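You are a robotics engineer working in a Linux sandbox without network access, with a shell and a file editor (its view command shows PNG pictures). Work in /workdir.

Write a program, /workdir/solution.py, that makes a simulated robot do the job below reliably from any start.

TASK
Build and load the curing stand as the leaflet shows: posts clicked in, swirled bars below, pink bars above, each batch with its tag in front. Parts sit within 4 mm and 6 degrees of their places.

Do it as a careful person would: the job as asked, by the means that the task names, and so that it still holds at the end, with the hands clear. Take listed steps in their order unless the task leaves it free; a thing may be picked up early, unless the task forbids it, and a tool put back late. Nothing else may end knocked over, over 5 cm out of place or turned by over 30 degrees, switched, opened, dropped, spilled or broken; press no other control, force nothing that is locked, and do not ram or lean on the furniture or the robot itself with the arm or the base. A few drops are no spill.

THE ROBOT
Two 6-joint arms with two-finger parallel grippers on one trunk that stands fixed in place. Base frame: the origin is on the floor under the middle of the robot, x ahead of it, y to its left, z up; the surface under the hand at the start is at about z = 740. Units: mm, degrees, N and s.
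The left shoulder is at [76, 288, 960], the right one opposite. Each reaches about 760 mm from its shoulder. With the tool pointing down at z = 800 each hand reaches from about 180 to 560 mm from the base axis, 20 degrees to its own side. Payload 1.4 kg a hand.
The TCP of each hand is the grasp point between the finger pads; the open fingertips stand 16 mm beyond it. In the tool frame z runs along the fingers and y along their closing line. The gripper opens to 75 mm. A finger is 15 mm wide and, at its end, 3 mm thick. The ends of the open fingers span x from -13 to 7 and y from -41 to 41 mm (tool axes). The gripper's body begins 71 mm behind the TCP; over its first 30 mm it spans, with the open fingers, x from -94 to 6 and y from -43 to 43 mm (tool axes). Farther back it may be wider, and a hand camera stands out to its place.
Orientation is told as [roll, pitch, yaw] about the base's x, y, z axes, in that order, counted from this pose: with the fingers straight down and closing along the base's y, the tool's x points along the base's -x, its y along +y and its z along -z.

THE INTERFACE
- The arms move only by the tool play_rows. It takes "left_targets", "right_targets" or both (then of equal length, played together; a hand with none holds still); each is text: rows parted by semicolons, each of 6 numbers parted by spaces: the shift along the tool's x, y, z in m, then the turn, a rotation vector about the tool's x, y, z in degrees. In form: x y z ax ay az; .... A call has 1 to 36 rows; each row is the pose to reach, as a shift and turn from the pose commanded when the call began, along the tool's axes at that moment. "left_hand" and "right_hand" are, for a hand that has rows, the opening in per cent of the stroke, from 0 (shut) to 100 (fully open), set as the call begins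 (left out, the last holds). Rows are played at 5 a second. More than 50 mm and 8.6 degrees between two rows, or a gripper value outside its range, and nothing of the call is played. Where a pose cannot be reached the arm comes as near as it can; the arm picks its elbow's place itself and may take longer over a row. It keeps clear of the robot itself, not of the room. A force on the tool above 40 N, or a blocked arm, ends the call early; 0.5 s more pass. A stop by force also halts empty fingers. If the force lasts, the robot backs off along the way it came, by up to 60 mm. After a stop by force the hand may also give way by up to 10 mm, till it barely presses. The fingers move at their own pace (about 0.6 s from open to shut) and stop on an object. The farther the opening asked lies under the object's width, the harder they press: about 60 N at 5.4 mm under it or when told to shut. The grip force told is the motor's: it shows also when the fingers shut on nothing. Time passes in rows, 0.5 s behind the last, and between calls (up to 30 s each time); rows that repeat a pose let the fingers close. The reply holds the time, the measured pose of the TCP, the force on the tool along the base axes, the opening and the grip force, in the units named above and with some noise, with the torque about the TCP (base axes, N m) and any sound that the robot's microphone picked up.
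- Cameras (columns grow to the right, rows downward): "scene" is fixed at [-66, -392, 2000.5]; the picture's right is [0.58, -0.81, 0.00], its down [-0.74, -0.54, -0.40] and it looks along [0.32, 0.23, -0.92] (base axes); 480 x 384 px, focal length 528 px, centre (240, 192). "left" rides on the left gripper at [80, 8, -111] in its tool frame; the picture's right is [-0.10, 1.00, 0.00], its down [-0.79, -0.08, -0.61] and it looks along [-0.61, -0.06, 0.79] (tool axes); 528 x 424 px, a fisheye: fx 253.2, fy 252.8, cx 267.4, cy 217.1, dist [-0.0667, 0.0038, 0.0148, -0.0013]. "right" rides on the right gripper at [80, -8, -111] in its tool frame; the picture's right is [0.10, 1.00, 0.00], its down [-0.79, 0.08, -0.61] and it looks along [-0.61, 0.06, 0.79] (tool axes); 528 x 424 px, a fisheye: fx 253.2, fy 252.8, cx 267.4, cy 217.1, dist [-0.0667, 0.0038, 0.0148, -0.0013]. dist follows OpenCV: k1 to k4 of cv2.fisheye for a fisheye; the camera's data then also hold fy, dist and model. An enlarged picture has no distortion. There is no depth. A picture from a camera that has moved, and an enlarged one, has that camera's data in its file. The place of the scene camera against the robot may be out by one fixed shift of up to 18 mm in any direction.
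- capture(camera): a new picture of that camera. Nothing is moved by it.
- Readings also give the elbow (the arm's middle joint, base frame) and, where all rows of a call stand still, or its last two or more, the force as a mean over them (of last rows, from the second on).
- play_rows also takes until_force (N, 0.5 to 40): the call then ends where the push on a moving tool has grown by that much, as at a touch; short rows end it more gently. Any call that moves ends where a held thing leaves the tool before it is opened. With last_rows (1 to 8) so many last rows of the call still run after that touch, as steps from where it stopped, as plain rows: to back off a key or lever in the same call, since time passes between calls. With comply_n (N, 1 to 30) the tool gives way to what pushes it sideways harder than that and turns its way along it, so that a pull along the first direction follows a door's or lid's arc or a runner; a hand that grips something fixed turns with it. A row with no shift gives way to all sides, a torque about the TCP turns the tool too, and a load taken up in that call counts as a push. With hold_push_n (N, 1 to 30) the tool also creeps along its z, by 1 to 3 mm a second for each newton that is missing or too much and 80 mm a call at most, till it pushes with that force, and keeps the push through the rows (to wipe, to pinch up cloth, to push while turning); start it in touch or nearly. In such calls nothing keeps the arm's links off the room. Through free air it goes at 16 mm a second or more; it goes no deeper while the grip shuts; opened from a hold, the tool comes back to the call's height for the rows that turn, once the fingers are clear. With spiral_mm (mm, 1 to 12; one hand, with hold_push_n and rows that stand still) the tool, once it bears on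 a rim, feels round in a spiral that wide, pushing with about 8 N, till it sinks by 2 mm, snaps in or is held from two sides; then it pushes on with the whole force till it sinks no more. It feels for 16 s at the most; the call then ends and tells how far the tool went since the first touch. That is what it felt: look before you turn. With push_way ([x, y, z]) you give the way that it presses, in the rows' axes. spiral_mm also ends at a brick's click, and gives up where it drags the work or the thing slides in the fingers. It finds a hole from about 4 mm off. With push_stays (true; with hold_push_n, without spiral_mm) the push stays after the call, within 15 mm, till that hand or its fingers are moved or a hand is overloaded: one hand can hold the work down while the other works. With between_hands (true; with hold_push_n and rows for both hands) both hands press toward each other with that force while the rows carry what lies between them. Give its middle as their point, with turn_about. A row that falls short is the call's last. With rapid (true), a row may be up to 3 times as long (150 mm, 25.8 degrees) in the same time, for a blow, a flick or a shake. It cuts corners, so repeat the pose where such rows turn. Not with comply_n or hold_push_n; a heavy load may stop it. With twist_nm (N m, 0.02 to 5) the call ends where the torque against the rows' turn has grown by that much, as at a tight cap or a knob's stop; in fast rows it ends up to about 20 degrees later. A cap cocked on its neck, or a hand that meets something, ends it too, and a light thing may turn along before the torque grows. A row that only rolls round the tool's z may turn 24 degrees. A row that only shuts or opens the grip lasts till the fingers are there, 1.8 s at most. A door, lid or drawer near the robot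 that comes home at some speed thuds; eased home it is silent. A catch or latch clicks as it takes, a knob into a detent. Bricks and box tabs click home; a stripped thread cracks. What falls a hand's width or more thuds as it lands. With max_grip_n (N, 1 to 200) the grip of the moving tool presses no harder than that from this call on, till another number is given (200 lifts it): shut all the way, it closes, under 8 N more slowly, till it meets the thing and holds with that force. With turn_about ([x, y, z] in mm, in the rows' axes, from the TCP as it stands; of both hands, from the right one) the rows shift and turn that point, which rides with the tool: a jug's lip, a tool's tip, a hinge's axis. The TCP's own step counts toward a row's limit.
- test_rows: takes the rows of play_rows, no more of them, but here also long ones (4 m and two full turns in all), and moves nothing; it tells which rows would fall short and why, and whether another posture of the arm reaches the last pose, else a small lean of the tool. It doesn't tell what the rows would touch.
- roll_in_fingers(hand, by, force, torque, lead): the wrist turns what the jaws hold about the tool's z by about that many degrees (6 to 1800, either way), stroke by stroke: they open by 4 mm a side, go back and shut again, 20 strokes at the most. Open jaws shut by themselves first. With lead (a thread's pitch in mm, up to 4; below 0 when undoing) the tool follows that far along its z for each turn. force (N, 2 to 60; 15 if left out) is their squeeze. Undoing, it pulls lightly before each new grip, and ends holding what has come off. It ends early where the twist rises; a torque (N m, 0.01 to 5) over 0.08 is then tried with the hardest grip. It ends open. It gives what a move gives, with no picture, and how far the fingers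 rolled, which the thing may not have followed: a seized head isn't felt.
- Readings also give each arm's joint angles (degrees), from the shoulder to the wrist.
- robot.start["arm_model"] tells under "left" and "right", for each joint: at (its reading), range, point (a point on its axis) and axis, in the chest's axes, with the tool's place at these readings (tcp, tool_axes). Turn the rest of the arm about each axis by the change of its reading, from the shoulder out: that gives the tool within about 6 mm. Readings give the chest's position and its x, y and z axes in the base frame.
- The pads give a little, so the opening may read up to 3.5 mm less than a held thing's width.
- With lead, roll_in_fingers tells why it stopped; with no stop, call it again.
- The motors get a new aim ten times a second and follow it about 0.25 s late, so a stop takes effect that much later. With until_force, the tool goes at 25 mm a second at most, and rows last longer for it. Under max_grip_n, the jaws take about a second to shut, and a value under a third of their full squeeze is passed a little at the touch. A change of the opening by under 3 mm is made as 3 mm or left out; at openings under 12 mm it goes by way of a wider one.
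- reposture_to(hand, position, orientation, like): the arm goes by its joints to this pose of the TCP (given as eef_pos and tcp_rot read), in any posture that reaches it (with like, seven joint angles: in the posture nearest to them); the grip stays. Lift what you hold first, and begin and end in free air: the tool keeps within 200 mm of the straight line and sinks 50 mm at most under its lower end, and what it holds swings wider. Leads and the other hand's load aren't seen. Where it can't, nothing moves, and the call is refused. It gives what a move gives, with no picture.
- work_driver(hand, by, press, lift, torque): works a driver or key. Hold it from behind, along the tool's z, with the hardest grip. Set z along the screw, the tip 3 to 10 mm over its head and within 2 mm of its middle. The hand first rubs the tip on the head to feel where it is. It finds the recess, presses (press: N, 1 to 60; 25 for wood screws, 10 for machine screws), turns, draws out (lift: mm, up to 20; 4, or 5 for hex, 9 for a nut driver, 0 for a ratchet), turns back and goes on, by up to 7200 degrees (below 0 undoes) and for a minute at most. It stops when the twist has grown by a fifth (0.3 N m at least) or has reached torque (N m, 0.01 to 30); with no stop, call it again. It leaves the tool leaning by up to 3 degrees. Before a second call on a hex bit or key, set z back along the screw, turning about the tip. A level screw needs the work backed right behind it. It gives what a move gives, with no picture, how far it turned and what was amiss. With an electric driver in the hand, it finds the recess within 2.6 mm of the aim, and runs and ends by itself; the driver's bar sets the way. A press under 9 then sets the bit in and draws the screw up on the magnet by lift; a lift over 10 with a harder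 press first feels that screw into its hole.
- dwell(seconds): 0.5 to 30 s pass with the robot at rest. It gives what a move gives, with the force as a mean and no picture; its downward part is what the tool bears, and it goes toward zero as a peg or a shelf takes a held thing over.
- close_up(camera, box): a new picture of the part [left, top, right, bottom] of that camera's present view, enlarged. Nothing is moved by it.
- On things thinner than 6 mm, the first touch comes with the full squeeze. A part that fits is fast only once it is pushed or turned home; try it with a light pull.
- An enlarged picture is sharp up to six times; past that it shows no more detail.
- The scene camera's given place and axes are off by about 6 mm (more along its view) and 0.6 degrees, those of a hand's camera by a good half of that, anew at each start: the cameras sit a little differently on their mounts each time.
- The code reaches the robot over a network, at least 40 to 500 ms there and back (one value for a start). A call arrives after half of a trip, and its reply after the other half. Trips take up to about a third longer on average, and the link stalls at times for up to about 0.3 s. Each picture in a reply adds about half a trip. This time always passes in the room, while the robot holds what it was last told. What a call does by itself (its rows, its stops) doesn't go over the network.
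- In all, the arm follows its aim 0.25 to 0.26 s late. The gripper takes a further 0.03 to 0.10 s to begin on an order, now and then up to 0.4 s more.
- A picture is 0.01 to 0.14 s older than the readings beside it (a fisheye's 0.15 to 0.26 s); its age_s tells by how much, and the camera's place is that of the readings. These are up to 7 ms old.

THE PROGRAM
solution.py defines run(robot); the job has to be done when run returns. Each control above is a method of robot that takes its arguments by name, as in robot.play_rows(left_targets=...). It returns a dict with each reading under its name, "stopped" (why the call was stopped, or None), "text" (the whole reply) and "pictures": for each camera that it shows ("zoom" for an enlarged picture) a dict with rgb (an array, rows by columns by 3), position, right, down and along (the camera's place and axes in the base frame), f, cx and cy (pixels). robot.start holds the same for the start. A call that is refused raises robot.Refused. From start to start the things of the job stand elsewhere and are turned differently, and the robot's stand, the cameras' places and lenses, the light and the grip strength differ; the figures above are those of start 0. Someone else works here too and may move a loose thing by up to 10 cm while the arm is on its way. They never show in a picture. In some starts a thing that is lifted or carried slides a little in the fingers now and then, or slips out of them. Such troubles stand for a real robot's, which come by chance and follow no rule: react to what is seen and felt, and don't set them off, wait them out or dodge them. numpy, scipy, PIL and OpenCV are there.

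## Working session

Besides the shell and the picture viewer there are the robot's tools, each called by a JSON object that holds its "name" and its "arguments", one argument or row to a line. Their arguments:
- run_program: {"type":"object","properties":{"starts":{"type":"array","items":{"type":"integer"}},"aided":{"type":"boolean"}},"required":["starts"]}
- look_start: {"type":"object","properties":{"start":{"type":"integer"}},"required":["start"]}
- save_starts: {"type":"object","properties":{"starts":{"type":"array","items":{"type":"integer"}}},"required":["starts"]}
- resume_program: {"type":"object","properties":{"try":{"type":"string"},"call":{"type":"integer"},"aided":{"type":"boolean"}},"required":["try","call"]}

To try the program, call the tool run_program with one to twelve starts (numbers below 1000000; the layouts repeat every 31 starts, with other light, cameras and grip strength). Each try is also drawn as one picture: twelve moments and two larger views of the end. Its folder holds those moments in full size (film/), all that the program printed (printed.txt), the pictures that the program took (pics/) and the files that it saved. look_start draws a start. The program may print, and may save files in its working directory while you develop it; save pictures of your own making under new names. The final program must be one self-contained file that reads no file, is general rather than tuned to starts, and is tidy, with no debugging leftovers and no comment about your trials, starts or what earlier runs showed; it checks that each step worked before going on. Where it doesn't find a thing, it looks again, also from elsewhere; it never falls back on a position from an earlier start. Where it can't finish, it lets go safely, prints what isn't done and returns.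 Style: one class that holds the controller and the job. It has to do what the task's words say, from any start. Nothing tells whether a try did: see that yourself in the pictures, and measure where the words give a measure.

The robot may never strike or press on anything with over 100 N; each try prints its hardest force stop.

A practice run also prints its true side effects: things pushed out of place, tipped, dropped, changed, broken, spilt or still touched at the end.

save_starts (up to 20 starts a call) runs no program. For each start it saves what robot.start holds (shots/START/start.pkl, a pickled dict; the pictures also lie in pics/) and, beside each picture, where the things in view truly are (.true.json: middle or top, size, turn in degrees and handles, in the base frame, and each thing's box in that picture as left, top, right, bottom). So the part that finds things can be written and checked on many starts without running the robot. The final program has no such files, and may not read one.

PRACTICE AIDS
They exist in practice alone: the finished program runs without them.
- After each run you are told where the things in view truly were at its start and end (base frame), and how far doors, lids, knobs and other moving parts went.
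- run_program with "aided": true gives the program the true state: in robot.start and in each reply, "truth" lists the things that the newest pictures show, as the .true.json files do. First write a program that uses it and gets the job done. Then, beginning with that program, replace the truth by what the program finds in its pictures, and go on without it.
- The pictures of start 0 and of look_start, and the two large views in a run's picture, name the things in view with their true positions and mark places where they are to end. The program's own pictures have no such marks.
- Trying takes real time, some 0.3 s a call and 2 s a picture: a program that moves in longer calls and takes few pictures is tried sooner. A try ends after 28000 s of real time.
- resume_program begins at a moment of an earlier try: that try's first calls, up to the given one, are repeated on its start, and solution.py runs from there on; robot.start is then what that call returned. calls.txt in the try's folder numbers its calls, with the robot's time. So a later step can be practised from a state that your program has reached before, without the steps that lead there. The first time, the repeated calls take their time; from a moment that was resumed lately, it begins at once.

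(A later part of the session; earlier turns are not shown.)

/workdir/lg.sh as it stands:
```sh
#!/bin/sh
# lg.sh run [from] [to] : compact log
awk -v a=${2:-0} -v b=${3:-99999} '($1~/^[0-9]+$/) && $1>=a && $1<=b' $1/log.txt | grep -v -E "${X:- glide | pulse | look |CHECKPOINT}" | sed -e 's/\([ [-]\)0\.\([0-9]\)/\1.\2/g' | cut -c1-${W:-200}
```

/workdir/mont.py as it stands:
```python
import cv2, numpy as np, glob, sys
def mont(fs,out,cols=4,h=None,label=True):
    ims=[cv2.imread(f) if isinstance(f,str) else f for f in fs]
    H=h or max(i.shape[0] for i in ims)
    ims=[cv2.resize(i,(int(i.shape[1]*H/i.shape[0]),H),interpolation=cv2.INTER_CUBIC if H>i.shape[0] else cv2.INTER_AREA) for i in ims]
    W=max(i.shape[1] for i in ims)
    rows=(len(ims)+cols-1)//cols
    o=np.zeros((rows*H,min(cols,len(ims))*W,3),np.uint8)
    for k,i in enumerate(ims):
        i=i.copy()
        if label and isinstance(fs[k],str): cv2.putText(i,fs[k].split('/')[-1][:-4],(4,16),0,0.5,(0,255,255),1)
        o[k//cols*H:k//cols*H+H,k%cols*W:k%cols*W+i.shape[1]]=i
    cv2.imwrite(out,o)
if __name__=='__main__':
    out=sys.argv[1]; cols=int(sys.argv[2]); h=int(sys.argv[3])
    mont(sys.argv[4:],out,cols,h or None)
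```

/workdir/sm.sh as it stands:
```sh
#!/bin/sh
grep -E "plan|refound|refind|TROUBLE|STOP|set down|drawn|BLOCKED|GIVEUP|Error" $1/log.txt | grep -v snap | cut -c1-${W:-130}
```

{"name": "run_program", "arguments": {
  "starts": [165,166,167,168,169,170,171,172,173,174,186,187]
}}

```text
start 165: the program ran to its end; ended at 1110 s after 541 calls; force stops 0; side effects: none; picture: runs/058_start165/film.png
truly, at the start (base frame, mm): bottom slatted shelf middle [409.0, -64.0, 748.0], turned -91.0 degrees; green-ended shelf middle [257.0, -63.0, 748.0], turned -90.0 degrees; swirled soap bar middle [215.0, 219.0, 770.0], turned -94.0 degrees; swirled soap bar middle [272.0, 199.0, 770.0], turned -86.0 degrees; swirled soap bar middle [322.0, 215.0, 770.0], turned -94.0 degrees; swirled soap bar middle [398.0, 169.0, 770.0], turned -97.0 degrees; swirled soap bar middle [454.0, 184.0, 770.0], turned -86.0 degrees; swirled soap bar middle [522.0, 218.0, 770.0], turned -102.0 degrees; batch tag middle [527.0, 63.0, 764.0], turned -87.0 degrees; rose clay soap bar middle [204.0, -304.0, 770.0], turned -80.0 degrees; rose clay soap bar middle [283.0, -354.0, 770.0], turned -93.0 degrees; rose clay soap bar middle [335.0, -329.0, 770.0], turned -93.0 degrees; rose clay soap bar middle [399.0, -309.0, 770.0], turned -98.0 degrees; rose clay soap bar middle [462.0, -358.0, 770.0], turned -93.0 degrees; rose clay soap bar middle [568.0, -310.0, 770.0], turned -91.0 degrees; batch tag middle [541.0, -206.0, 764.0], turned -87.0 degrees
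truly, at the end (base frame, mm): bottom slatted shelf middle [406.0, -64.0, 748.0], turned -91.0 degrees; green-ended shelf middle [215.0, -14.0, 748.0], turned -91.0 degrees; swirled soap bar middle [412.0, -185.0, 778.0], turned 180.0 degrees; swirled soap bar middle [413.0, -136.0, 778.0], turned 179.0 degrees; swirled soap bar middle [415.0, -89.0, 778.0], turned -1.0 degrees; swirled soap bar middle [417.0, -38.0, 778.0], turned 179.0 degrees; swirled soap bar middle [415.0, 9.0, 778.0], turned -1.0 degrees; swirled soap bar middle [418.0, 56.0, 778.0], turned 179.0 degrees; batch tag middle [348.0, -62.0, 763.0], turned -91.0 degrees; rose clay soap bar middle [204.0, -304.0, 770.0], turned -80.0 degrees; rose clay soap bar middle [283.0, -354.0, 770.0], turned -93.0 degrees; rose clay soap bar middle [335.0, -329.0, 770.0], turned -93.0 degrees; rose clay soap bar middle [399.0, -309.0, 770.0], turned -98.0 degrees; rose clay soap bar middle [462.0, -358.0, 770.0], turned -93.0 degrees; rose clay soap bar middle [568.0, -310.0, 770.0], turned -91.0 degrees; batch tag middle [334.0, 179.0, 758.0], turned -90.0 degrees
Stopped because no arm reaches. Not in place: green shelf (1), pink bar (6), rose tag (1).

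start 166: the program ran to its end; ended at 1856 s after 860 calls; force stops 0; side effects: none; picture: runs/058_start166/film.png
truly, at the start (base frame, mm): bottom slatted shelf middle [414.0, 30.0, 748.0], turned -90.0 degrees; green-ended shelf middle [242.0, 31.0, 748.0], turned -88.0 degrees; swirled soap bar middle [189.0, 266.0, 770.0], turned -85.0 degrees; swirled soap bar middle [243.0, 294.0, 770.0], turned -96.0 degrees; swirled soap bar middle [303.0, 302.0, 770.0], turned -97.0 degrees; swirled soap bar middle [382.0, 265.0, 770.0], turned -85.0 degrees; swirled soap bar middle [455.0, 264.0, 770.0], turned -83.0 degrees; swirled soap bar middle [542.0, 291.0, 770.0], turned -87.0 degrees; batch tag middle [544.0, 158.0, 764.0], turned -95.0 degrees; rose clay soap bar middle [196.0, -242.0, 770.0], turned -87.0 degrees; rose clay soap bar middle [260.0, -211.0, 770.0], turned -81.0 degrees; rose clay soap bar middle [332.0, -244.0, 770.0], turned -104.0 degrees; rose clay soap bar middle [399.0, -247.0, 770.0], turned -88.0 degrees; rose clay soap bar middle [458.0, -231.0, 770.0], turned -95.0 degrees; rose clay soap bar middle [535.0, -220.0, 770.0], turned -107.0 degrees; batch tag middle [522.0, -111.0, 764.0], turned -95.0 degrees
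truly, at the end (base frame, mm): bottom slatted shelf middle [414.0, 30.0, 748.0], turned -90.0 degrees; green-ended shelf middle [414.0, 30.0, 851.0], turned -90.0 degrees; swirled soap bar middle [422.0, 150.0, 778.0], turned 0.0 degrees; swirled soap bar middle [423.0, -91.0, 778.0], turned 0.0 degrees; swirled soap bar middle [422.0, -42.0, 778.0], turned -180.0 degrees; swirled soap bar middle [423.0, 5.0, 778.0], turned 0.0 degrees; swirled soap bar middle [422.0, 54.0, 778.0], turned -1.0 degrees; swirled soap bar middle [425.0, 102.0, 778.0], turned 0.0 degrees; batch tag middle [356.0, 30.0, 763.0], turned -90.0 degrees; rose clay soap bar middle [421.0, -91.0, 880.0], turned 180.0 degrees; rose clay soap bar middle [422.0, 149.0, 880.0], turned 0.0 degrees; rose clay soap bar middle [422.0, 55.0, 880.0], turned -179.0 degrees; rose clay soap bar middle [422.0, 6.0, 880.0], turned -179.0 degrees; rose clay soap bar middle [423.0, 103.0, 880.0], turned -179.0 degrees; rose clay soap bar middle [421.0, -43.0, 880.0], turned -179.0 degrees; batch tag middle [356.0, 29.0, 865.0], turned -90.0 degrees
The stand is built and loaded.

start 167: the program ran to its end; ended at 1157 s after 642 calls; force stops 0; side effects: none; picture: runs/058_start167/film.png
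truly, at the start (base frame, mm): bottom slatted shelf middle [415.0, -70.0, 748.0], turned -90.0 degrees; green-ended shelf middle [231.0, -86.0, 748.0], turned -89.0 degrees; swirled soap bar middle [197.0, 203.0, 770.0], turned -102.0 degrees; swirled soap bar middle [260.0, 157.0, 770.0], turned -96.0 degrees; swirled soap bar middle [314.0, 165.0, 770.0], turned -83.0 degrees; swirled soap bar middle [401.0, 187.0, 770.0], turned -84.0 degrees; swirled soap bar middle [461.0, 170.0, 770.0], turned -91.0 degrees; swirled soap bar middle [523.0, 159.0, 770.0], turned -93.0 degrees; batch tag middle [517.0, 49.0, 764.0], turned -87.0 degrees; rose clay soap bar middle [216.0, -347.0, 770.0], turned -78.0 degrees; rose clay soap bar middle [280.0, -337.0, 770.0], turned -91.0 degrees; rose clay soap bar middle [336.0, -303.0, 770.0], turned -87.0 degrees; rose clay soap bar middle [397.0, -306.0, 770.0], turned -96.0 degrees; rose clay soap bar middle [453.0, -355.0, 770.0], turned -87.0 degrees; rose clay soap bar middle [542.0, -352.0, 770.0], turned -64.0 degrees; batch tag middle [531.0, -221.0, 764.0], turned -87.0 degrees
truly, at the end (base frame, mm): bottom slatted shelf middle [415.0, -70.0, 748.0], turned -90.0 degrees; green-ended shelf middle [414.0, -69.0, 851.0], turned -90.0 degrees; swirled soap bar middle [422.0, 51.0, 778.0], turned 0.0 degrees; swirled soap bar middle [424.0, -189.0, 778.0], turned -179.0 degrees; swirled soap bar middle [424.0, -143.0, 778.0], turned -180.0 degrees; swirled soap bar middle [426.0, -93.0, 778.0], turned 1.0 degrees; swirled soap bar middle [422.0, -44.0, 778.0], turned 0.0 degrees; swirled soap bar middle [421.0, 2.0, 778.0], turned 0.0 degrees; batch tag middle [358.0, -69.0, 763.0], turned -90.0 degrees; rose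 clay soap bar middle [422.0, 52.0, 880.0], turned 1.0 degrees; rose clay soap bar middle [421.0, 4.0, 880.0], turned 1.0 degrees; rose clay soap bar middle [423.0, -44.0, 880.0], turned 1.0 degrees; rose clay soap bar middle [423.0, -93.0, 880.0], turned 1.0 degrees; rose clay soap bar middle [423.0, -141.0, 880.0], turned 1.0 degrees; rose clay soap bar middle [423.0, -189.0, 880.0], turned 0.0 degrees; batch tag middle [356.0, -69.0, 865.0], turned -90.0 degrees
The stand is built and loaded.

start 168: the program ran to its end; ended at 1316 s after 680 calls; force stops 0; side effects: none; picture: runs/058_start168/film.png
truly, at the start (base frame, mm): bottom slatted shelf middle [425.0, 80.0, 748.0], turned -88.0 degrees; green-ended shelf middle [257.0, 89.0, 748.0], turned -87.0 degrees; swirled soap bar middle [204.0, 344.0, 770.0], turned -87.0 degrees; swirled soap bar middle [269.0, 360.0, 770.0], turned -94.0 degrees; swirled soap bar middle [317.0, 329.0, 770.0], turned -88.0 degrees; swirled soap bar middle [391.0, 328.0, 770.0], turned -79.0 degrees; swirled soap bar middle [462.0, 345.0, 770.0], turned -95.0 degrees; swirled soap bar middle [534.0, 353.0, 770.0], turned -71.0 degrees; batch tag middle [539.0, 208.0, 764.0], turned -90.0 degrees; rose clay soap bar middle [198.0, -191.0, 770.0], turned -103.0 degrees; rose clay soap bar middle [260.0, -202.0, 770.0], turned -83.0 degrees; rose clay soap bar middle [324.0, -192.0, 770.0], turned -107.0 degrees; rose clay soap bar middle [388.0, -199.0, 770.0], turned -96.0 degrees; rose clay soap bar middle [444.0, -180.0, 770.0], turned -78.0 degrees; rose clay soap bar middle [528.0, -159.0, 770.0], turned -88.0 degrees; batch tag middle [539.0, -62.0, 764.0], turned -90.0 degrees
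truly, at the end (base frame, mm): bottom slatted shelf middle [426.0, 80.0, 748.0], turned -88.0 degrees; green-ended shelf middle [426.0, 80.0, 851.0], turned -88.0 degrees; swirled soap bar middle [435.0, 6.0, 778.0], turned -178.0 degrees; swirled soap bar middle [438.0, -40.0, 778.0], turned -178.0 degrees; swirled soap bar middle [434.0, 56.0, 778.0], turned 2.0 degrees; swirled soap bar middle [433.0, 104.0, 778.0], turned 2.0 degrees; swirled soap bar middle [431.0, 153.0, 778.0], turned -178.0 degrees; swirled soap bar middle [429.0, 200.0, 778.0], turned 2.0 degrees; batch tag middle [369.0, 78.0, 763.0], turned -89.0 degrees; rose clay soap bar middle [438.0, -39.0, 880.0], turned 3.0 degrees; rose clay soap bar middle [431.0, 200.0, 880.0], turned 2.0 degrees; rose clay soap bar middle [430.0, 153.0, 880.0], turned 2.0 degrees; rose clay soap bar middle [436.0, 57.0, 880.0], turned -178.0 degrees; rose clay soap bar middle [433.0, 104.0, 880.0], turned -178.0 degrees; rose clay soap bar middle [436.0, 9.0, 880.0], turned -178.0 degrees; batch tag middle [370.0, 77.0, 865.0], turned -88.0 degrees
The stand is built and loaded.

start 169: the program ran to its end; ended at 1189 s after 713 calls; force stops 0; side effects: none; picture: runs/058_start169/film.png
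truly, at the start (base frame, mm): bottom slatted shelf middle [416.0, 87.0, 748.0], turned -88.0 degrees; green-ended shelf middle [244.0, 87.0, 748.0], turned -86.0 degrees; swirled soap bar middle [192.0, 326.0, 770.0], turned -73.0 degrees; swirled soap bar middle [276.0, 326.0, 770.0], turned -97.0 degrees; swirled soap bar middle [339.0, 369.0, 770.0], turned -85.0 degrees; swirled soap bar middle [405.0, 330.0, 770.0], turned -91.0 degrees; swirled soap bar middle [450.0, 331.0, 770.0], turned -89.0 degrees; swirled soap bar middle [563.0, 356.0, 770.0], turned -79.0 degrees; batch tag middle [550.0, 218.0, 764.0], turned -92.0 degrees; rose clay soap bar middle [200.0, -209.0, 770.0], turned -97.0 degrees; rose clay soap bar middle [257.0, -175.0, 770.0], turned -102.0 degrees; rose clay soap bar middle [326.0, -174.0, 770.0], turned -77.0 degrees; rose clay soap bar middle [390.0, -196.0, 770.0], turned -99.0 degrees; rose clay soap bar middle [459.0, -191.0, 770.0], turned -93.0 degrees; rose clay soap bar middle [580.0, -174.0, 770.0], turned -125.0 degrees; batch tag middle [541.0, -52.0, 764.0], turned -92.0 degrees
truly, at the end (base frame, mm): bottom slatted shelf middle [417.0, 87.0, 748.0], turned -88.0 degrees; green-ended shelf middle [417.0, 87.0, 851.0], turned -88.0 degrees; swirled soap bar middle [418.0, 207.0, 778.0], turned -178.0 degrees; swirled soap bar middle [430.0, -32.0, 778.0], turned -178.0 degrees; swirled soap bar middle [429.0, 15.0, 778.0], turned 2.0 degrees; swirled soap bar middle [425.0, 63.0, 778.0], turned 2.0 degrees; swirled soap bar middle [423.0, 112.0, 778.0], turned 2.0 degrees; swirled soap bar middle [420.0, 159.0, 778.0], turned 2.0 degrees; batch tag middle [360.0, 85.0, 763.0], turned -87.0 degrees; rose clay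 soap bar middle [424.0, 111.0, 880.0], turned 3.0 degrees; rose clay soap bar middle [420.0, 207.0, 880.0], turned 3.0 degrees; rose clay soap bar middle [422.0, 160.0, 880.0], turned 3.0 degrees; rose clay soap bar middle [427.0, 63.0, 880.0], turned -178.0 degrees; rose clay soap bar middle [429.0, 17.0, 880.0], turned -177.0 degrees; rose clay soap bar middle [431.0, -31.0, 880.0], turned -177.0 degrees; batch tag middle [359.0, 84.0, 865.0], turned -88.0 degrees
The stand is built and loaded.

start 170: the program ran to its end; ended at 525 s after 266 calls; force stops 0; side effects: none; picture: runs/058_start170/film.png
truly, at the start (base frame, mm): bottom slatted shelf middle [465.0, -70.0, 748.0], turned -90.0 degrees; green-ended shelf middle [290.0, -80.0, 748.0], turned -87.0 degrees; swirled soap bar middle [250.0, 159.0, 770.0], turned -80.0 degrees; swirled soap bar middle [324.0, 173.0, 770.0], turned -91.0 degrees; swirled soap bar middle [384.0, 195.0, 770.0], turned -71.0 degrees; swirled soap bar middle [449.0, 178.0, 770.0], turned -90.0 degrees; swirled soap bar middle [496.0, 163.0, 770.0], turned -87.0 degrees; swirled soap bar middle [582.0, 179.0, 770.0], turned -99.0 degrees; batch tag middle [598.0, 71.0, 764.0], turned -95.0 degrees; rose clay soap bar middle [245.0, -365.0, 770.0], turned -76.0 degrees; rose clay soap bar middle [317.0, -366.0, 770.0], turned -93.0 degrees; rose clay soap bar middle [389.0, -329.0, 770.0], turned -91.0 degrees; rose clay soap bar middle [437.0, -311.0, 770.0], turned -89.0 degrees; rose clay soap bar middle [506.0, -364.0, 770.0], turned -102.0 degrees; rose clay soap bar middle [598.0, -344.0, 770.0], turned -87.0 degrees; batch tag middle [576.0, -198.0, 764.0], turned -95.0 degrees
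truly, at the end (base frame, mm): bottom slatted shelf middle [464.0, -70.0, 748.0], turned -90.0 degrees; green-ended shelf middle [290.0, -80.0, 748.0], turned -87.0 degrees; swirled soap bar middle [474.0, -190.0, 778.0], turned 180.0 degrees; swirled soap bar middle [473.0, -141.0, 778.0], turned -180.0 degrees; swirled soap bar middle [475.0, -94.0, 778.0], turned -180.0 degrees; swirled soap bar middle [472.0, -47.0, 778.0], turned -179.0 degrees; swirled soap bar middle [471.0, 2.0, 778.0], turned -1.0 degrees; swirled soap bar middle [472.0, 50.0, 778.0], turned -1.0 degrees; batch tag middle [404.0, -69.0, 758.0], turned -102.0 degrees; rose clay soap bar middle [245.0, -365.0, 770.0], turned -76.0 degrees; rose clay soap bar middle [317.0, -366.0, 770.0], turned -93.0 degrees; rose clay soap bar middle [389.0, -329.0, 770.0], turned -91.0 degrees; rose clay soap bar middle [437.0, -311.0, 770.0], turned -89.0 degrees; rose clay soap bar middle [506.0, -364.0, 770.0], turned -102.0 degrees; rose clay soap bar middle [598.0, -344.0, 770.0], turned -87.0 degrees; batch tag middle [577.0, -195.0, 764.0], turned -93.0 degrees
Stopped because the swirl tag was not found again. Not in place: swirl tag (1), post (4), green shelf (1), pink bar (6), rose tag (1).

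start 171: the program ran to its end; ended at 1320 s after 726 calls; force stops 0; side effects: none; picture: runs/058_start171/film.png
truly, at the start (base frame, mm): bottom slatted shelf middle [414.0, 80.0, 748.0], turned -90.0 degrees; green-ended shelf middle [246.0, 69.0, 748.0], turned -91.0 degrees; swirled soap bar middle [206.0, 312.0, 770.0], turned -80.0 degrees; swirled soap bar middle [280.0, 351.0, 770.0], turned -96.0 degrees; swirled soap bar middle [335.0, 351.0, 770.0], turned -93.0 degrees; swirled soap bar middle [384.0, 310.0, 770.0], turned -91.0 degrees; swirled soap bar middle [443.0, 351.0, 770.0], turned -105.0 degrees; swirled soap bar middle [505.0, 355.0, 770.0], turned -102.0 degrees; batch tag middle [526.0, 224.0, 764.0], turned -91.0 degrees; rose clay soap bar middle [203.0, -174.0, 770.0], turned -67.0 degrees; rose clay soap bar middle [270.0, -168.0, 770.0], turned -92.0 degrees; rose clay soap bar middle [332.0, -181.0, 770.0], turned -80.0 degrees; rose clay soap bar middle [390.0, -170.0, 770.0], turned -88.0 degrees; rose clay soap bar middle [449.0, -157.0, 770.0], turned -70.0 degrees; rose clay soap bar middle [522.0, -190.0, 770.0], turned -105.0 degrees; batch tag middle [520.0, -46.0, 764.0], turned -91.0 degrees
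truly, at the end (base frame, mm): bottom slatted shelf middle [415.0, 80.0, 748.0], turned -90.0 degrees; green-ended shelf middle [415.0, 80.0, 851.0], turned -90.0 degrees; swirled soap bar middle [422.0, -40.0, 778.0], turned -180.0 degrees; swirled soap bar middle [423.0, 8.0, 778.0], turned 180.0 degrees; swirled soap bar middle [422.0, 55.0, 778.0], turned 0.0 degrees; swirled soap bar middle [423.0, 104.0, 778.0], turned -1.0 degrees; swirled soap bar middle [422.0, 153.0, 778.0], turned 180.0 degrees; swirled soap bar middle [422.0, 201.0, 778.0], turned 180.0 degrees; batch tag middle [359.0, 81.0, 763.0], turned -91.0 degrees; rose clay soap bar middle [423.0, -39.0, 880.0], turned -180.0 degrees; rose clay soap bar middle [424.0, 200.0, 880.0], turned 0.0 degrees; rose clay soap bar middle [424.0, 151.0, 880.0], turned 0.0 degrees; rose clay soap bar middle [425.0, 103.0, 880.0], turned -180.0 degrees; rose clay soap bar middle [425.0, 57.0, 880.0], turned -180.0 degrees; rose clay soap bar middle [423.0, 8.0, 880.0], turned -180.0 degrees; batch tag middle [359.0, 79.0, 865.0], turned -90.0 degrees
The stand is built and loaded.

start 172: the program ran to its end; ended at 1703 s after 789 calls; force stops 0; side effects: none; picture: runs/058_start172/film.png
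truly, at the start (base frame, mm): bottom slatted shelf middle [456.0, 21.0, 748.0], turned -87.0 degrees; green-ended shelf middle [279.0, 32.0, 748.0], turned -85.0 degrees; swirled soap bar middle [192.0, 290.0, 770.0], turned -79.0 degrees; swirled soap bar middle [274.0, 278.0, 770.0], turned -81.0 degrees; swirled soap bar middle [332.0, 288.0, 770.0], turned -94.0 degrees; swirled soap bar middle [392.0, 292.0, 770.0], turned -72.0 degrees; swirled soap bar middle [465.0, 287.0, 770.0], turned -90.0 degrees; swirled soap bar middle [555.0, 287.0, 770.0], turned -122.0 degrees; batch tag middle [575.0, 169.0, 764.0], turned -90.0 degrees; rose clay soap bar middle [188.0, -266.0, 770.0], turned -100.0 degrees; rose clay soap bar middle [277.0, -246.0, 770.0], turned -99.0 degrees; rose clay soap bar middle [340.0, -243.0, 770.0], turned -90.0 degrees; rose clay soap bar middle [397.0, -244.0, 770.0], turned -82.0 degrees; rose clay soap bar middle [454.0, -227.0, 770.0], turned -93.0 degrees; rose clay soap bar middle [538.0, -254.0, 770.0], turned -69.0 degrees; batch tag middle [573.0, -101.0, 764.0], turned -90.0 degrees
truly, at the end (base frame, mm): bottom slatted shelf middle [456.0, 21.0, 748.0], turned -87.0 degrees; green-ended shelf middle [456.0, 22.0, 851.0], turned -87.0 degrees; swirled soap bar middle [458.0, 142.0, 778.0], turned 3.0 degrees; swirled soap bar middle [470.0, -98.0, 778.0], turned 3.0 degrees; swirled soap bar middle [470.0, -50.0, 778.0], turned 3.0 degrees; swirled soap bar middle [466.0, -3.0, 778.0], turned 3.0 degrees; swirled soap bar middle [463.0, 44.0, 778.0], turned 3.0 degrees; swirled soap bar middle [463.0, 92.0, 778.0], turned -177.0 degrees; batch tag middle [400.0, 19.0, 763.0], turned -87.0 degrees; rose clay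 soap bar middle [472.0, -97.0, 880.0], turned -176.0 degrees; rose clay soap bar middle [458.0, 141.0, 880.0], turned 3.0 degrees; rose clay soap bar middle [461.0, 95.0, 880.0], turned -177.0 degrees; rose clay soap bar middle [461.0, 46.0, 880.0], turned 4.0 degrees; rose clay soap bar middle [466.0, -2.0, 880.0], turned -176.0 degrees; rose clay soap bar middle [469.0, -48.0, 880.0], turned 4.0 degrees; batch tag middle [399.0, 18.0, 865.0], turned -87.0 degrees
The stand is built and loaded.

start 173: the program ran to its end; ended at 1186 s after 677 calls; force stops 0; side effects: none; picture: runs/058_start173/film.png
truly, at the start (base frame, mm): bottom slatted shelf middle [417.0, -61.0, 748.0], turned -89.0 degrees; green-ended shelf middle [251.0, -86.0, 748.0], turned -91.0 degrees; swirled soap bar middle [197.0, 154.0, 770.0], turned -92.0 degrees; swirled soap bar middle [264.0, 172.0, 770.0], turned -70.0 degrees; swirled soap bar middle [329.0, 197.0, 770.0], turned -88.0 degrees; swirled soap bar middle [402.0, 201.0, 770.0], turned -95.0 degrees; swirled soap bar middle [458.0, 196.0, 770.0], turned -94.0 degrees; swirled soap bar middle [518.0, 173.0, 770.0], turned -87.0 degrees; batch tag middle [526.0, 55.0, 764.0], turned -90.0 degrees; rose clay soap bar middle [204.0, -344.0, 770.0], turned -98.0 degrees; rose clay soap bar middle [258.0, -338.0, 770.0], turned -95.0 degrees; rose clay soap bar middle [327.0, -364.0, 770.0], turned -82.0 degrees; rose clay soap bar middle [394.0, -304.0, 770.0], turned -76.0 degrees; rose clay soap bar middle [456.0, -327.0, 770.0], turned -87.0 degrees; rose clay soap bar middle [526.0, -338.0, 770.0], turned -110.0 degrees; batch tag middle [527.0, -215.0, 764.0], turned -90.0 degrees
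truly, at the end (base frame, mm): bottom slatted shelf middle [418.0, -61.0, 748.0], turned -88.0 degrees; green-ended shelf middle [418.0, -62.0, 851.0], turned -88.0 degrees; swirled soap bar middle [423.0, 59.0, 778.0], turned 2.0 degrees; swirled soap bar middle [428.0, -181.0, 778.0], turned -179.0 degrees; swirled soap bar middle [427.0, -133.0, 778.0], turned -178.0 degrees; swirled soap bar middle [426.0, -85.0, 778.0], turned 2.0 degrees; swirled soap bar middle [425.0, -37.0, 778.0], turned 1.0 degrees; swirled soap bar middle [425.0, 10.0, 778.0], turned 1.0 degrees; batch tag middle [362.0, -62.0, 763.0], turned -88.0 degrees; rose clay soap bar middle [431.0, -181.0, 880.0], turned 3.0 degrees; rose clay soap bar middle [423.0, 59.0, 880.0], turned 2.0 degrees; rose clay soap bar middle [426.0, 11.0, 880.0], turned 2.0 degrees; rose clay soap bar middle [427.0, -36.0, 880.0], turned 2.0 degrees; rose clay soap bar middle [427.0, -85.0, 880.0], turned -178.0 degrees; rose clay soap bar middle [428.0, -133.0, 880.0], turned -178.0 degrees; batch tag middle [360.0, -63.0, 865.0], turned -88.0 degrees
The stand is built and loaded.

start 174: the program ran to its end; ended at 1358 s after 844 calls; force stops 0; side effects: none; picture: runs/058_start174/film.png
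truly, at the start (base frame, mm): bottom slatted shelf middle [465.0, -56.0, 748.0], turned -87.0 degrees; green-ended shelf middle [287.0, -65.0, 748.0], turned -90.0 degrees; swirled soap bar middle [249.0, 203.0, 770.0], turned -75.0 degrees; swirled soap bar middle [314.0, 196.0, 770.0], turned -75.0 degrees; swirled soap bar middle [391.0, 192.0, 770.0], turned -85.0 degrees; swirled soap bar middle [452.0, 177.0, 770.0], turned -94.0 degrees; swirled soap bar middle [500.0, 191.0, 770.0], turned -90.0 degrees; swirled soap bar middle [602.0, 206.0, 770.0], turned -68.0 degrees; batch tag middle [586.0, 66.0, 764.0], turned -90.0 degrees; rose clay soap bar middle [324.0, -418.0, 770.0], turned -89.0 degrees; rose clay soap bar middle [319.0, -313.0, 770.0], turned -92.0 degrees; rose clay soap bar middle [379.0, -302.0, 770.0], turned -77.0 degrees; rose clay soap bar middle [448.0, -329.0, 770.0], turned -86.0 degrees; rose clay soap bar middle [508.0, -334.0, 770.0], turned -80.0 degrees; rose clay soap bar middle [575.0, -347.0, 770.0], turned -106.0 degrees; batch tag middle [585.0, -204.0, 764.0], turned -90.0 degrees
truly, at the end (base frame, mm): bottom slatted shelf middle [466.0, -57.0, 748.0], turned -87.0 degrees; green-ended shelf middle [466.0, -56.0, 851.0], turned -87.0 degrees; swirled soap bar middle [479.0, -176.0, 778.0], turned -177.0 degrees; swirled soap bar middle [479.0, -129.0, 778.0], turned -177.0 degrees; swirled soap bar middle [475.0, -80.0, 778.0], turned 3.0 degrees; swirled soap bar middle [473.0, -33.0, 778.0], turned 2.0 degrees; swirled soap bar middle [471.0, 15.0, 778.0], turned 2.0 degrees; swirled soap bar middle [471.0, 63.0, 778.0], turned 3.0 degrees; batch tag middle [408.0, -59.0, 763.0], turned -87.0 degrees; rose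 clay soap bar middle [468.0, 64.0, 880.0], turned 3.0 degrees; rose clay soap bar middle [469.0, 16.0, 880.0], turned 3.0 degrees; rose clay soap bar middle [472.0, -31.0, 880.0], turned 3.0 degrees; rose clay soap bar middle [474.0, -80.0, 880.0], turned -177.0 degrees; rose clay soap bar middle [478.0, -126.0, 880.0], turned 3.0 degrees; rose clay soap bar middle [479.0, -176.0, 880.0], turned -177.0 degrees; batch tag middle [409.0, -58.0, 865.0], turned -87.0 degrees
The stand is built and loaded.

start 186: the program ran to its end; ended at 1572 s after 930 calls; force stops 0; side effects: none; picture: runs/058_start186/film.png
truly, at the start (base frame, mm): bottom slatted shelf middle [408.0, -118.0, 748.0], turned -92.0 degrees; green-ended shelf middle [243.0, -127.0, 748.0], turned -93.0 degrees; swirled soap bar middle [209.0, 144.0, 770.0], turned -111.0 degrees; swirled soap bar middle [273.0, 133.0, 770.0], turned -90.0 degrees; swirled soap bar middle [337.0, 144.0, 770.0], turned -81.0 degrees; swirled soap bar middle [403.0, 133.0, 770.0], turned -92.0 degrees; swirled soap bar middle [458.0, 150.0, 770.0], turned -94.0 degrees; swirled soap bar middle [528.0, 144.0, 770.0], turned -86.0 degrees; batch tag middle [538.0, 32.0, 764.0], turned -94.0 degrees; rose clay soap bar middle [210.0, -376.0, 770.0], turned -106.0 degrees; rose clay soap bar middle [267.0, -377.0, 770.0], turned -90.0 degrees; rose clay soap bar middle [330.0, -396.0, 770.0], turned -94.0 degrees; rose clay soap bar middle [389.0, -393.0, 770.0], turned -95.0 degrees; rose clay soap bar middle [450.0, -371.0, 770.0], turned -70.0 degrees; rose clay soap bar middle [523.0, -404.0, 770.0], turned -102.0 degrees; batch tag middle [520.0, -238.0, 764.0], turned -94.0 degrees
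truly, at the end (base frame, mm): bottom slatted shelf middle [408.0, -118.0, 748.0], turned -92.0 degrees; green-ended shelf middle [408.0, -117.0, 851.0], turned -92.0 degrees; swirled soap bar middle [417.0, -94.0, 778.0], turned -2.0 degrees; swirled soap bar middle [412.0, -239.0, 778.0], turned 178.0 degrees; swirled soap bar middle [414.0, -191.0, 778.0], turned 178.0 degrees; swirled soap bar middle [414.0, -142.0, 778.0], turned 178.0 degrees; swirled soap bar middle [417.0, -45.0, 778.0], turned -2.0 degrees; swirled soap bar middle [418.0, 3.0, 778.0], turned -2.0 degrees; batch tag middle [351.0, -117.0, 763.0], turned -93.0 degrees; rose clay soap bar middle [417.0, -44.0, 880.0], turned -2.0 degrees; rose clay soap bar middle [421.0, 3.0, 880.0], turned -2.0 degrees; rose clay soap bar middle [419.0, -93.0, 880.0], turned -3.0 degrees; rose clay soap bar middle [418.0, -142.0, 880.0], turned 179.0 degrees; rose clay soap bar middle [413.0, -189.0, 880.0], turned -2.0 degrees; rose clay soap bar middle [412.0, -237.0, 880.0], turned 178.0 degrees; batch tag middle [351.0, -116.0, 865.0], turned -91.0 degrees
The stand is built and loaded.

start 187: the program ran to its end; ended at 1536 s after 948 calls; force stops 0; side effects: none; picture: runs/058_start187/film.png
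truly, at the start (base frame, mm): bottom slatted shelf middle [462.0, 35.0, 748.0], turned -91.0 degrees; green-ended shelf middle [297.0, 43.0, 748.0], turned -89.0 degrees; swirled soap bar middle [253.0, 281.0, 770.0], turned -87.0 degrees; swirled soap bar middle [304.0, 302.0, 770.0], turned -84.0 degrees; swirled soap bar middle [357.0, 305.0, 770.0], turned -94.0 degrees; swirled soap bar middle [441.0, 302.0, 770.0], turned -87.0 degrees; swirled soap bar middle [513.0, 286.0, 770.0], turned -93.0 degrees; swirled soap bar middle [575.0, 265.0, 770.0], turned -69.0 degrees; batch tag middle [580.0, 168.0, 764.0], turned -89.0 degrees; rose clay soap bar middle [254.0, -215.0, 770.0], turned -79.0 degrees; rose clay soap bar middle [320.0, -257.0, 770.0], turned -110.0 degrees; rose clay soap bar middle [379.0, -214.0, 770.0], turned -92.0 degrees; rose clay soap bar middle [435.0, -237.0, 770.0], turned -80.0 degrees; rose clay soap bar middle [511.0, -218.0, 770.0], turned -85.0 degrees; rose clay soap bar middle [585.0, -241.0, 770.0], turned -98.0 degrees; batch tag middle [585.0, -102.0, 764.0], turned -89.0 degrees
truly, at the end (base frame, mm): bottom slatted shelf middle [462.0, 34.0, 748.0], turned -91.0 degrees; green-ended shelf middle [463.0, 35.0, 851.0], turned -91.0 degrees; swirled soap bar middle [471.0, -86.0, 778.0], turned -1.0 degrees; swirled soap bar middle [468.0, -37.0, 778.0], turned -1.0 degrees; swirled soap bar middle [471.0, 9.0, 778.0], turned -1.0 degrees; swirled soap bar middle [471.0, 58.0, 778.0], turned -1.0 degrees; swirled soap bar middle [473.0, 105.0, 778.0], turned -1.0 degrees; swirled soap bar middle [472.0, 155.0, 778.0], turned -1.0 degrees; batch tag middle [406.0, 36.0, 763.0], turned -91.0 degrees; rose clay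 soap bar middle [473.0, 155.0, 880.0], turned 0.0 degrees; rose clay soap bar middle [473.0, 106.0, 880.0], turned -1.0 degrees; rose clay soap bar middle [471.0, 59.0, 880.0], turned 179.0 degrees; rose clay soap bar middle [470.0, 10.0, 880.0], turned 180.0 degrees; rose clay soap bar middle [471.0, -38.0, 880.0], turned 179.0 degrees; rose clay soap bar middle [471.0, -84.0, 880.0], turned 179.0 degrees; batch tag middle [405.0, 35.0, 865.0], turned -91.0 degrees
The stand is built and loaded.
```

```bash
cd /workdir; sh sm.sh runs/058_start165 | tail -14; echo; grep -n "plan swirl tag" runs/058_start170/log.txt | cut -c1-150; sh lg.sh runs/058_start170 205 | tail -70 | cut -c1-170
```

```text
504 1003 TROUBLE the green shelf is not where it was
508 1016 refind green shelf 0.94 [-43.3 48.3 2.23 0.31 0.63 -0.29]
508 1016 plan green shelf 1 right turn 0 0 tilt -5.00 lean 0 at [0.00 0.00 14.0] open 26 spare 2.50 [5.0 4.7] J3 109.39
511 1027 TROUBLE the green shelf is not where it was
515 1040 plan green shelf 1 right turn 0 0 tilt 0.00 lean 0 at [0.00 -48.0 14.0] open 29 spare 4 [5.0 5.1] J3 123.19
521 1055 TROUBLE the green shelf is not where it was
525 1069 plan green shelf 1 right turn 0 0 tilt -5.00 lean 0 at [0.00 -48.0 14.0] open 26 spare 4 [5.0 4.8] J3 119.59
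531 1084 TROUBLE the green shelf is not where it was
535 1097 TROUBLE no arm reaches
536 1097 TROUBLE no arm reaches
537 1097 TROUBLE no arm reaches
538 1097 TROUBLE no arm reaches
539 1097 TROUBLE no arm reaches
539 1097 GIVEUP no arm reaches

352:228 434 plan swirl tag 19 left turn 0 0 tilt 32.50 lean -3 at [0.00 0.00 13.0] open 58 spare 2 [3.3 2.35] J3 40.57
206 399 trim left 1.7x* 1.3y .9y [-.07 -1.47 -.51 .96 -.11 .20] st [.13 -.12 -.00 -.17 -.34 -.14]
207 399 follow swirled bar 10 [-.05 -.72 .04 .11 -.09 .39] .91
207 399 poise [.33 .17 -.44 .68 -.01 -.00]
207 399 trim left .3r [.35 .27 -.42 .70 .02 -.08] st [.13 -.12 -.00 -.17 -.34 -.14]
208 403 trim left .8y [.37 .75 -.07 .68 -.05 -.06] st [.13 -.12 -.00 -.17 -.34 -.14]
208 403 at grasp [.37 .67 -.06 .66 -.08 .01]
209 405 closed 27.50 29.90
211 405 foot 4.83 -.14
215 418 grip swirled bar [.05 -.85 -.12 -.21 .04 .23] .98
215 418 miss [3.2 -2.42 -2.99 -.27 .11 -.56]
217 421 trim left 3.6x* 1.5y .4r [.32 .27 .38 -.62 .02 -.10] st [.13 -.18 -.10 -.10 -.39 -.24]
218 421 grip swirled bar [-.03 -.08 .01 -.10 .03 -.10] .98
218 421 miss [1.60 .88 -.18 .62 -.01 .36]
220 424 trim left 1.8x 1.1x .8x [-.73 .47 .39 -.42 -.20 -.15] st [.13 -.18 -.10 .03 -.22 -.14]
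221 424 grip swirled bar [-.01 -.09 -.00 -.06 .02 -.07] .98
221 424 miss [.97 .47 -.27 .50 .23 .29]
223 427 grip swirled bar [.07 -.12 -.07 -.13 -.03 -.01] .98
223 427 in [-1.23 .09 -4.1 -.23 .36 -.36] seen [-.55 -.14 -3.8 -.26 .33 -.31] [.70 -1.50 1.30]
224 429 down [-1.52 -.73 .32 .03 .15 -.31] [-2.40 1.90 3.5]
225 429 grip swirled bar [-.04 -.05 .01 -.07 .09 -.07] .96
225 429 seen [-.18 .22 .72 -.07 .16 -.24]
228 434 result swirled bar [-.67 -.10 .00 .01 -.76 -.59] .95
228 434 plan swirl tag 19 left turn 0 0 tilt 32.50 lean -3 at [.00 .00 13.0] open 58 spare 2 [3.3 2.35] J3 40.57
230 439 follow swirl tag 19 [-.06 .04 .12 .07 .41 -.38] .79
230 439 follow swirl tag 19 [-.93 -.15 1.62 -.45 1.81 4.9] .90
236 448 trim left 2.8w 1.9w* 1.5x* 1.3x* 1.2z* 2.2x* .8y [-.09 1.14 1.98 -.19 -.20 .25] st [.13 -.28 -.40 -.07 -.23 -.40]
237 448 follow swirl tag 19 [-1.44 -.20 -.23 -.12 -1.39 -.57] .99
237 448 poise [-1.97 3.4 3.6 -.43 3.1 5.7]
243 456 trim left 3.3w* 2.6y* 1.9z* 1.5z* 1.9x* 2.4x* .7x [1.11 -.00 1.97 .16 .56 .31] st [.17 -.40 -.20 .12 -.31 -.17]
244 456 follow swirl tag 19 [-.17 -.21 .24 .12 .98 -.35] .98
244 456 poise [1.23 -1.06 1.94 -.12 -1.95 .10]
244 456 trim left .9p [1.01 -.76 1.14 .03 -1.96 .02] st [.17 -.40 -.20 .12 -.31 -.17]
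250 466 trim left 1.3z* 1.7z* 1.7z* 1.7z* 2.3x* [-1.39 .23 -.30 .01 -.23 -.07] st [.12 -.40 .07 .37 -.37 -.17]
250 466 at grasp [-1.24 .21 -.20 -.01 -.23 -.06]
251 468 closed 49.60 13.50
253 477 STOP stopped in row 27 (left hand): the held thing left the tool; the commanded pose is now the measured one [] 27.20
253 477 TROUBLE the swirl tag slipped out
260 500 refound swirl tag .53 [605.7 46.1 756.0] -7.30 [('swirl tag', .0), ('swirl tag', .53)]
262 506 refound swirl tag .60 [605.6 46.0 755.9] -7.27 [('swirl tag', .0), ('swirl tag', .6)]
264 513 refound swirl tag .64 [605.5 46.0 756.0] -7.19 [('swirl tag', .62), ('swirl tag', .64)]
264 513 GIVEUP the swirl tag was not found again
```

```bash
cd /workdir && for r in runs/0[3-5][0-9]_start*; do [ -f $r/log.txt ] && head -1 $r/log.txt | grep -q "^1 " && grep -E "slipped out" $r/log.txt | sed "s|^|${r#runs/} |"; done | cut -c1-100; echo whole runs: $(for r in runs/0[3-5][0-9]_start*; do [ -f $r/log.txt ] && head -1 $r/log.txt | grep -q "^1 " && echo; done | wc -l); echo; for r in runs/0[3-5][0-9]_start*; do [ -f $r/log.txt ] && head -1 $r/log.txt | grep -q "^1 " && grep -E "not where it was" $r/log.txt | head -1| sed "s|^|${r#runs/} |"; done | cut -c1-100
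```

```text
030_start5 483 1107 TROUBLE the post slipped out
030_start5     raise Trouble('the %s slipped out' % part.kind, part)
030_start5 core.Trouble: the post slipped out
031_start34 193 319 TROUBLE the swirled bar slipped out
036_start66 116 219 TROUBLE the swirled bar slipped out
039_start101 519 902 TROUBLE the pink bar slipped out
039_start99 62 163 TROUBLE the swirled bar slipped out
042_start16 536 1036 TROUBLE the pink bar slipped out
042_start18 196 400 TROUBLE the swirl tag slipped out
044_start43 144 290 TROUBLE the swirled bar slipped out
044_start45 41 106 TROUBLE the swirled bar slipped out
049_start133 186 420 TROUBLE the swirled bar slipped out
049_start133 615 1373 TROUBLE the pink bar slipped out
051_start139 726 1164 TROUBLE the pink bar slipped out
058_start165 184 361 TROUBLE the swirled bar slipped out
058_start166 38 119 TROUBLE the swirled bar slipped out
058_start166 752 1604 TROUBLE the pink bar slipped out
058_start166 769 1678 TROUBLE the pink bar slipped out
058_start170 253 477 TROUBLE the swirl tag slipped out
whole runs: 129

030_start5 26 91 TROUBLE the swirled bar is not where it was
031_start33 1044 1408 TROUBLE the bottom shelf is not where it was
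033_start36 61 181 TROUBLE the swirled bar is not where it was
033_start39 599 982 TROUBLE the pink bar is not where it was
033_start40 1198 1291 TROUBLE the bottom shelf is not where it was
034_start36 231 371 TROUBLE the swirled bar is not where it was
034_start37 163 306 TROUBLE the swirled bar is not where it was
034_start39 194 360 TROUBLE the swirled bar is not where it was
034_start40 224 343 TROUBLE the swirled bar is not where it was
035_start33 187 324 TROUBLE the swirled bar is not where it was
035_start35 162 311 TROUBLE the swirled bar is not where it was
035_start36 164 295 TROUBLE the swirled bar is not where it was
035_start37 155 295 TROUBLE the swirled bar is not where it was
035_start39 168 323 TROUBLE the swirled bar is not where it was
035_start40 172 290 TROUBLE the swirled bar is not where it was
036_start66 436 727 TROUBLE the green shelf is not where it was
036_start68 264 430 TROUBLE the rose tag is not where it was
036_start70 449 748 TROUBLE the green shelf is not where it was
039_start97 404 759 TROUBLE the green shelf is not where it was
042_start12 498 765 TROUBLE the green shelf is not where it was
042_start13 608 1016 TROUBLE the pink bar is not where it was
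042_start14 485 840 TROUBLE the pink bar is not where it was
042_start15 229 402 TROUBLE the swirl tag is not where it was
042_start17 618 1078 TROUBLE the pink bar is not where it was
044_start46 198 412 TROUBLE the swirl tag is not where it was
051_start158 249 466 TROUBLE the rose tag is not where it was
058_start165 504 1003 TROUBLE the green shelf is not where it was
```

```bash
cd /workdir && X=' glide | pulse |CHECKPOINT' sh lg.sh runs/058_start165 502 525 | cut -c1-150; ls runs/058_start170/o02[56]*.jpg; python3 mont.py v/m.jpg 3 420 runs/058_start165/o0504.jpg runs/058_start165/o0508.jpg runs/058_start165/o0511.jpg runs/058_start170/o0256.jpg runs/058_start170/o0258.jpg runs/058_start170/o0260.jpg
```

```text
502 995 look right [355.7 -220.3 884.5] jump [-.69 -.23 -.05 -.01 .16 .02] b0.89 g1.00 r1.00
502 995 plan green shelf 1 right turn 0 0 tilt .00 lean 0 at [.00 .00 14.0] open 26 spare 2.50 [5.0 5.0] J3 114.93
504 1003 look right [254.4 -63.1 789.6] jump [.32 -.16 -.48 -.19 -.15 .12] b0.77
504 1003 TROUBLE the green shelf is not where it was
508 1016 look right [258.7 -63.2 973.7] jump [.41 .89 -1.02 -.18 .31 -.25] b0.93 r1.00
508 1016 refind green shelf .94 [-43.3 48.3 2.23 .31 .63 -.29]
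508 1016 look right [258.2 -62.1 972.2] jump [-.50 1.11 -1.58 -.21 -.24 -.08] b0.93 g0.94 r1.00
508 1016 plan green shelf 1 right turn 0 0 tilt -5.00 lean 0 at [.00 .00 14.0] open 26 spare 2.50 [5.0 4.7] J3 109.39
511 1027 look right [209.7 -15.9 789.8] jump [.12 -.68 -.02 -.08 -.55 .31] b1.00 g0.53
511 1027 TROUBLE the green shelf is not where it was
515 1040 look right [217.0 -13.4 973.2] jump [-1.14 .72 -1.12 -.26 .55 -.23] b0.91 g0.95 r1.00
515 1040 plan green shelf 1 right turn 0 0 tilt .00 lean 0 at [.00 -48.0 14.0] open 29 spare 4 [5.0 5.1] J3 123.19
519 1053 look right [208.4 -65.8 792.4] jump [.44 -.43 .89 .19 -.32 .27] g0.42
521 1055 look right [208.3 -65.9 792.1] jump [-.05 .08 -.11 -.02 -.15 -.03] g0.42
521 1055 TROUBLE the green shelf is not where it was
525 1069 look right [215.7 -16.5 973.3] jump [.49 .82 -1.13 -.08 .15 -.26] b0.93 g0.95 r1.00
525 1069 plan green shelf 1 right turn 0 0 tilt -5.00 lean 0 at [.00 -48.0 14.0] open 26 spare 4 [5.0 4.8] J3 119.59
runs/058_start170/o0256.jpg
runs/058_start170/o0258.jpg
runs/058_start170/o0260.jpg
runs/058_start170/o0262.jpg
runs/058_start170/o0264.jpg
```

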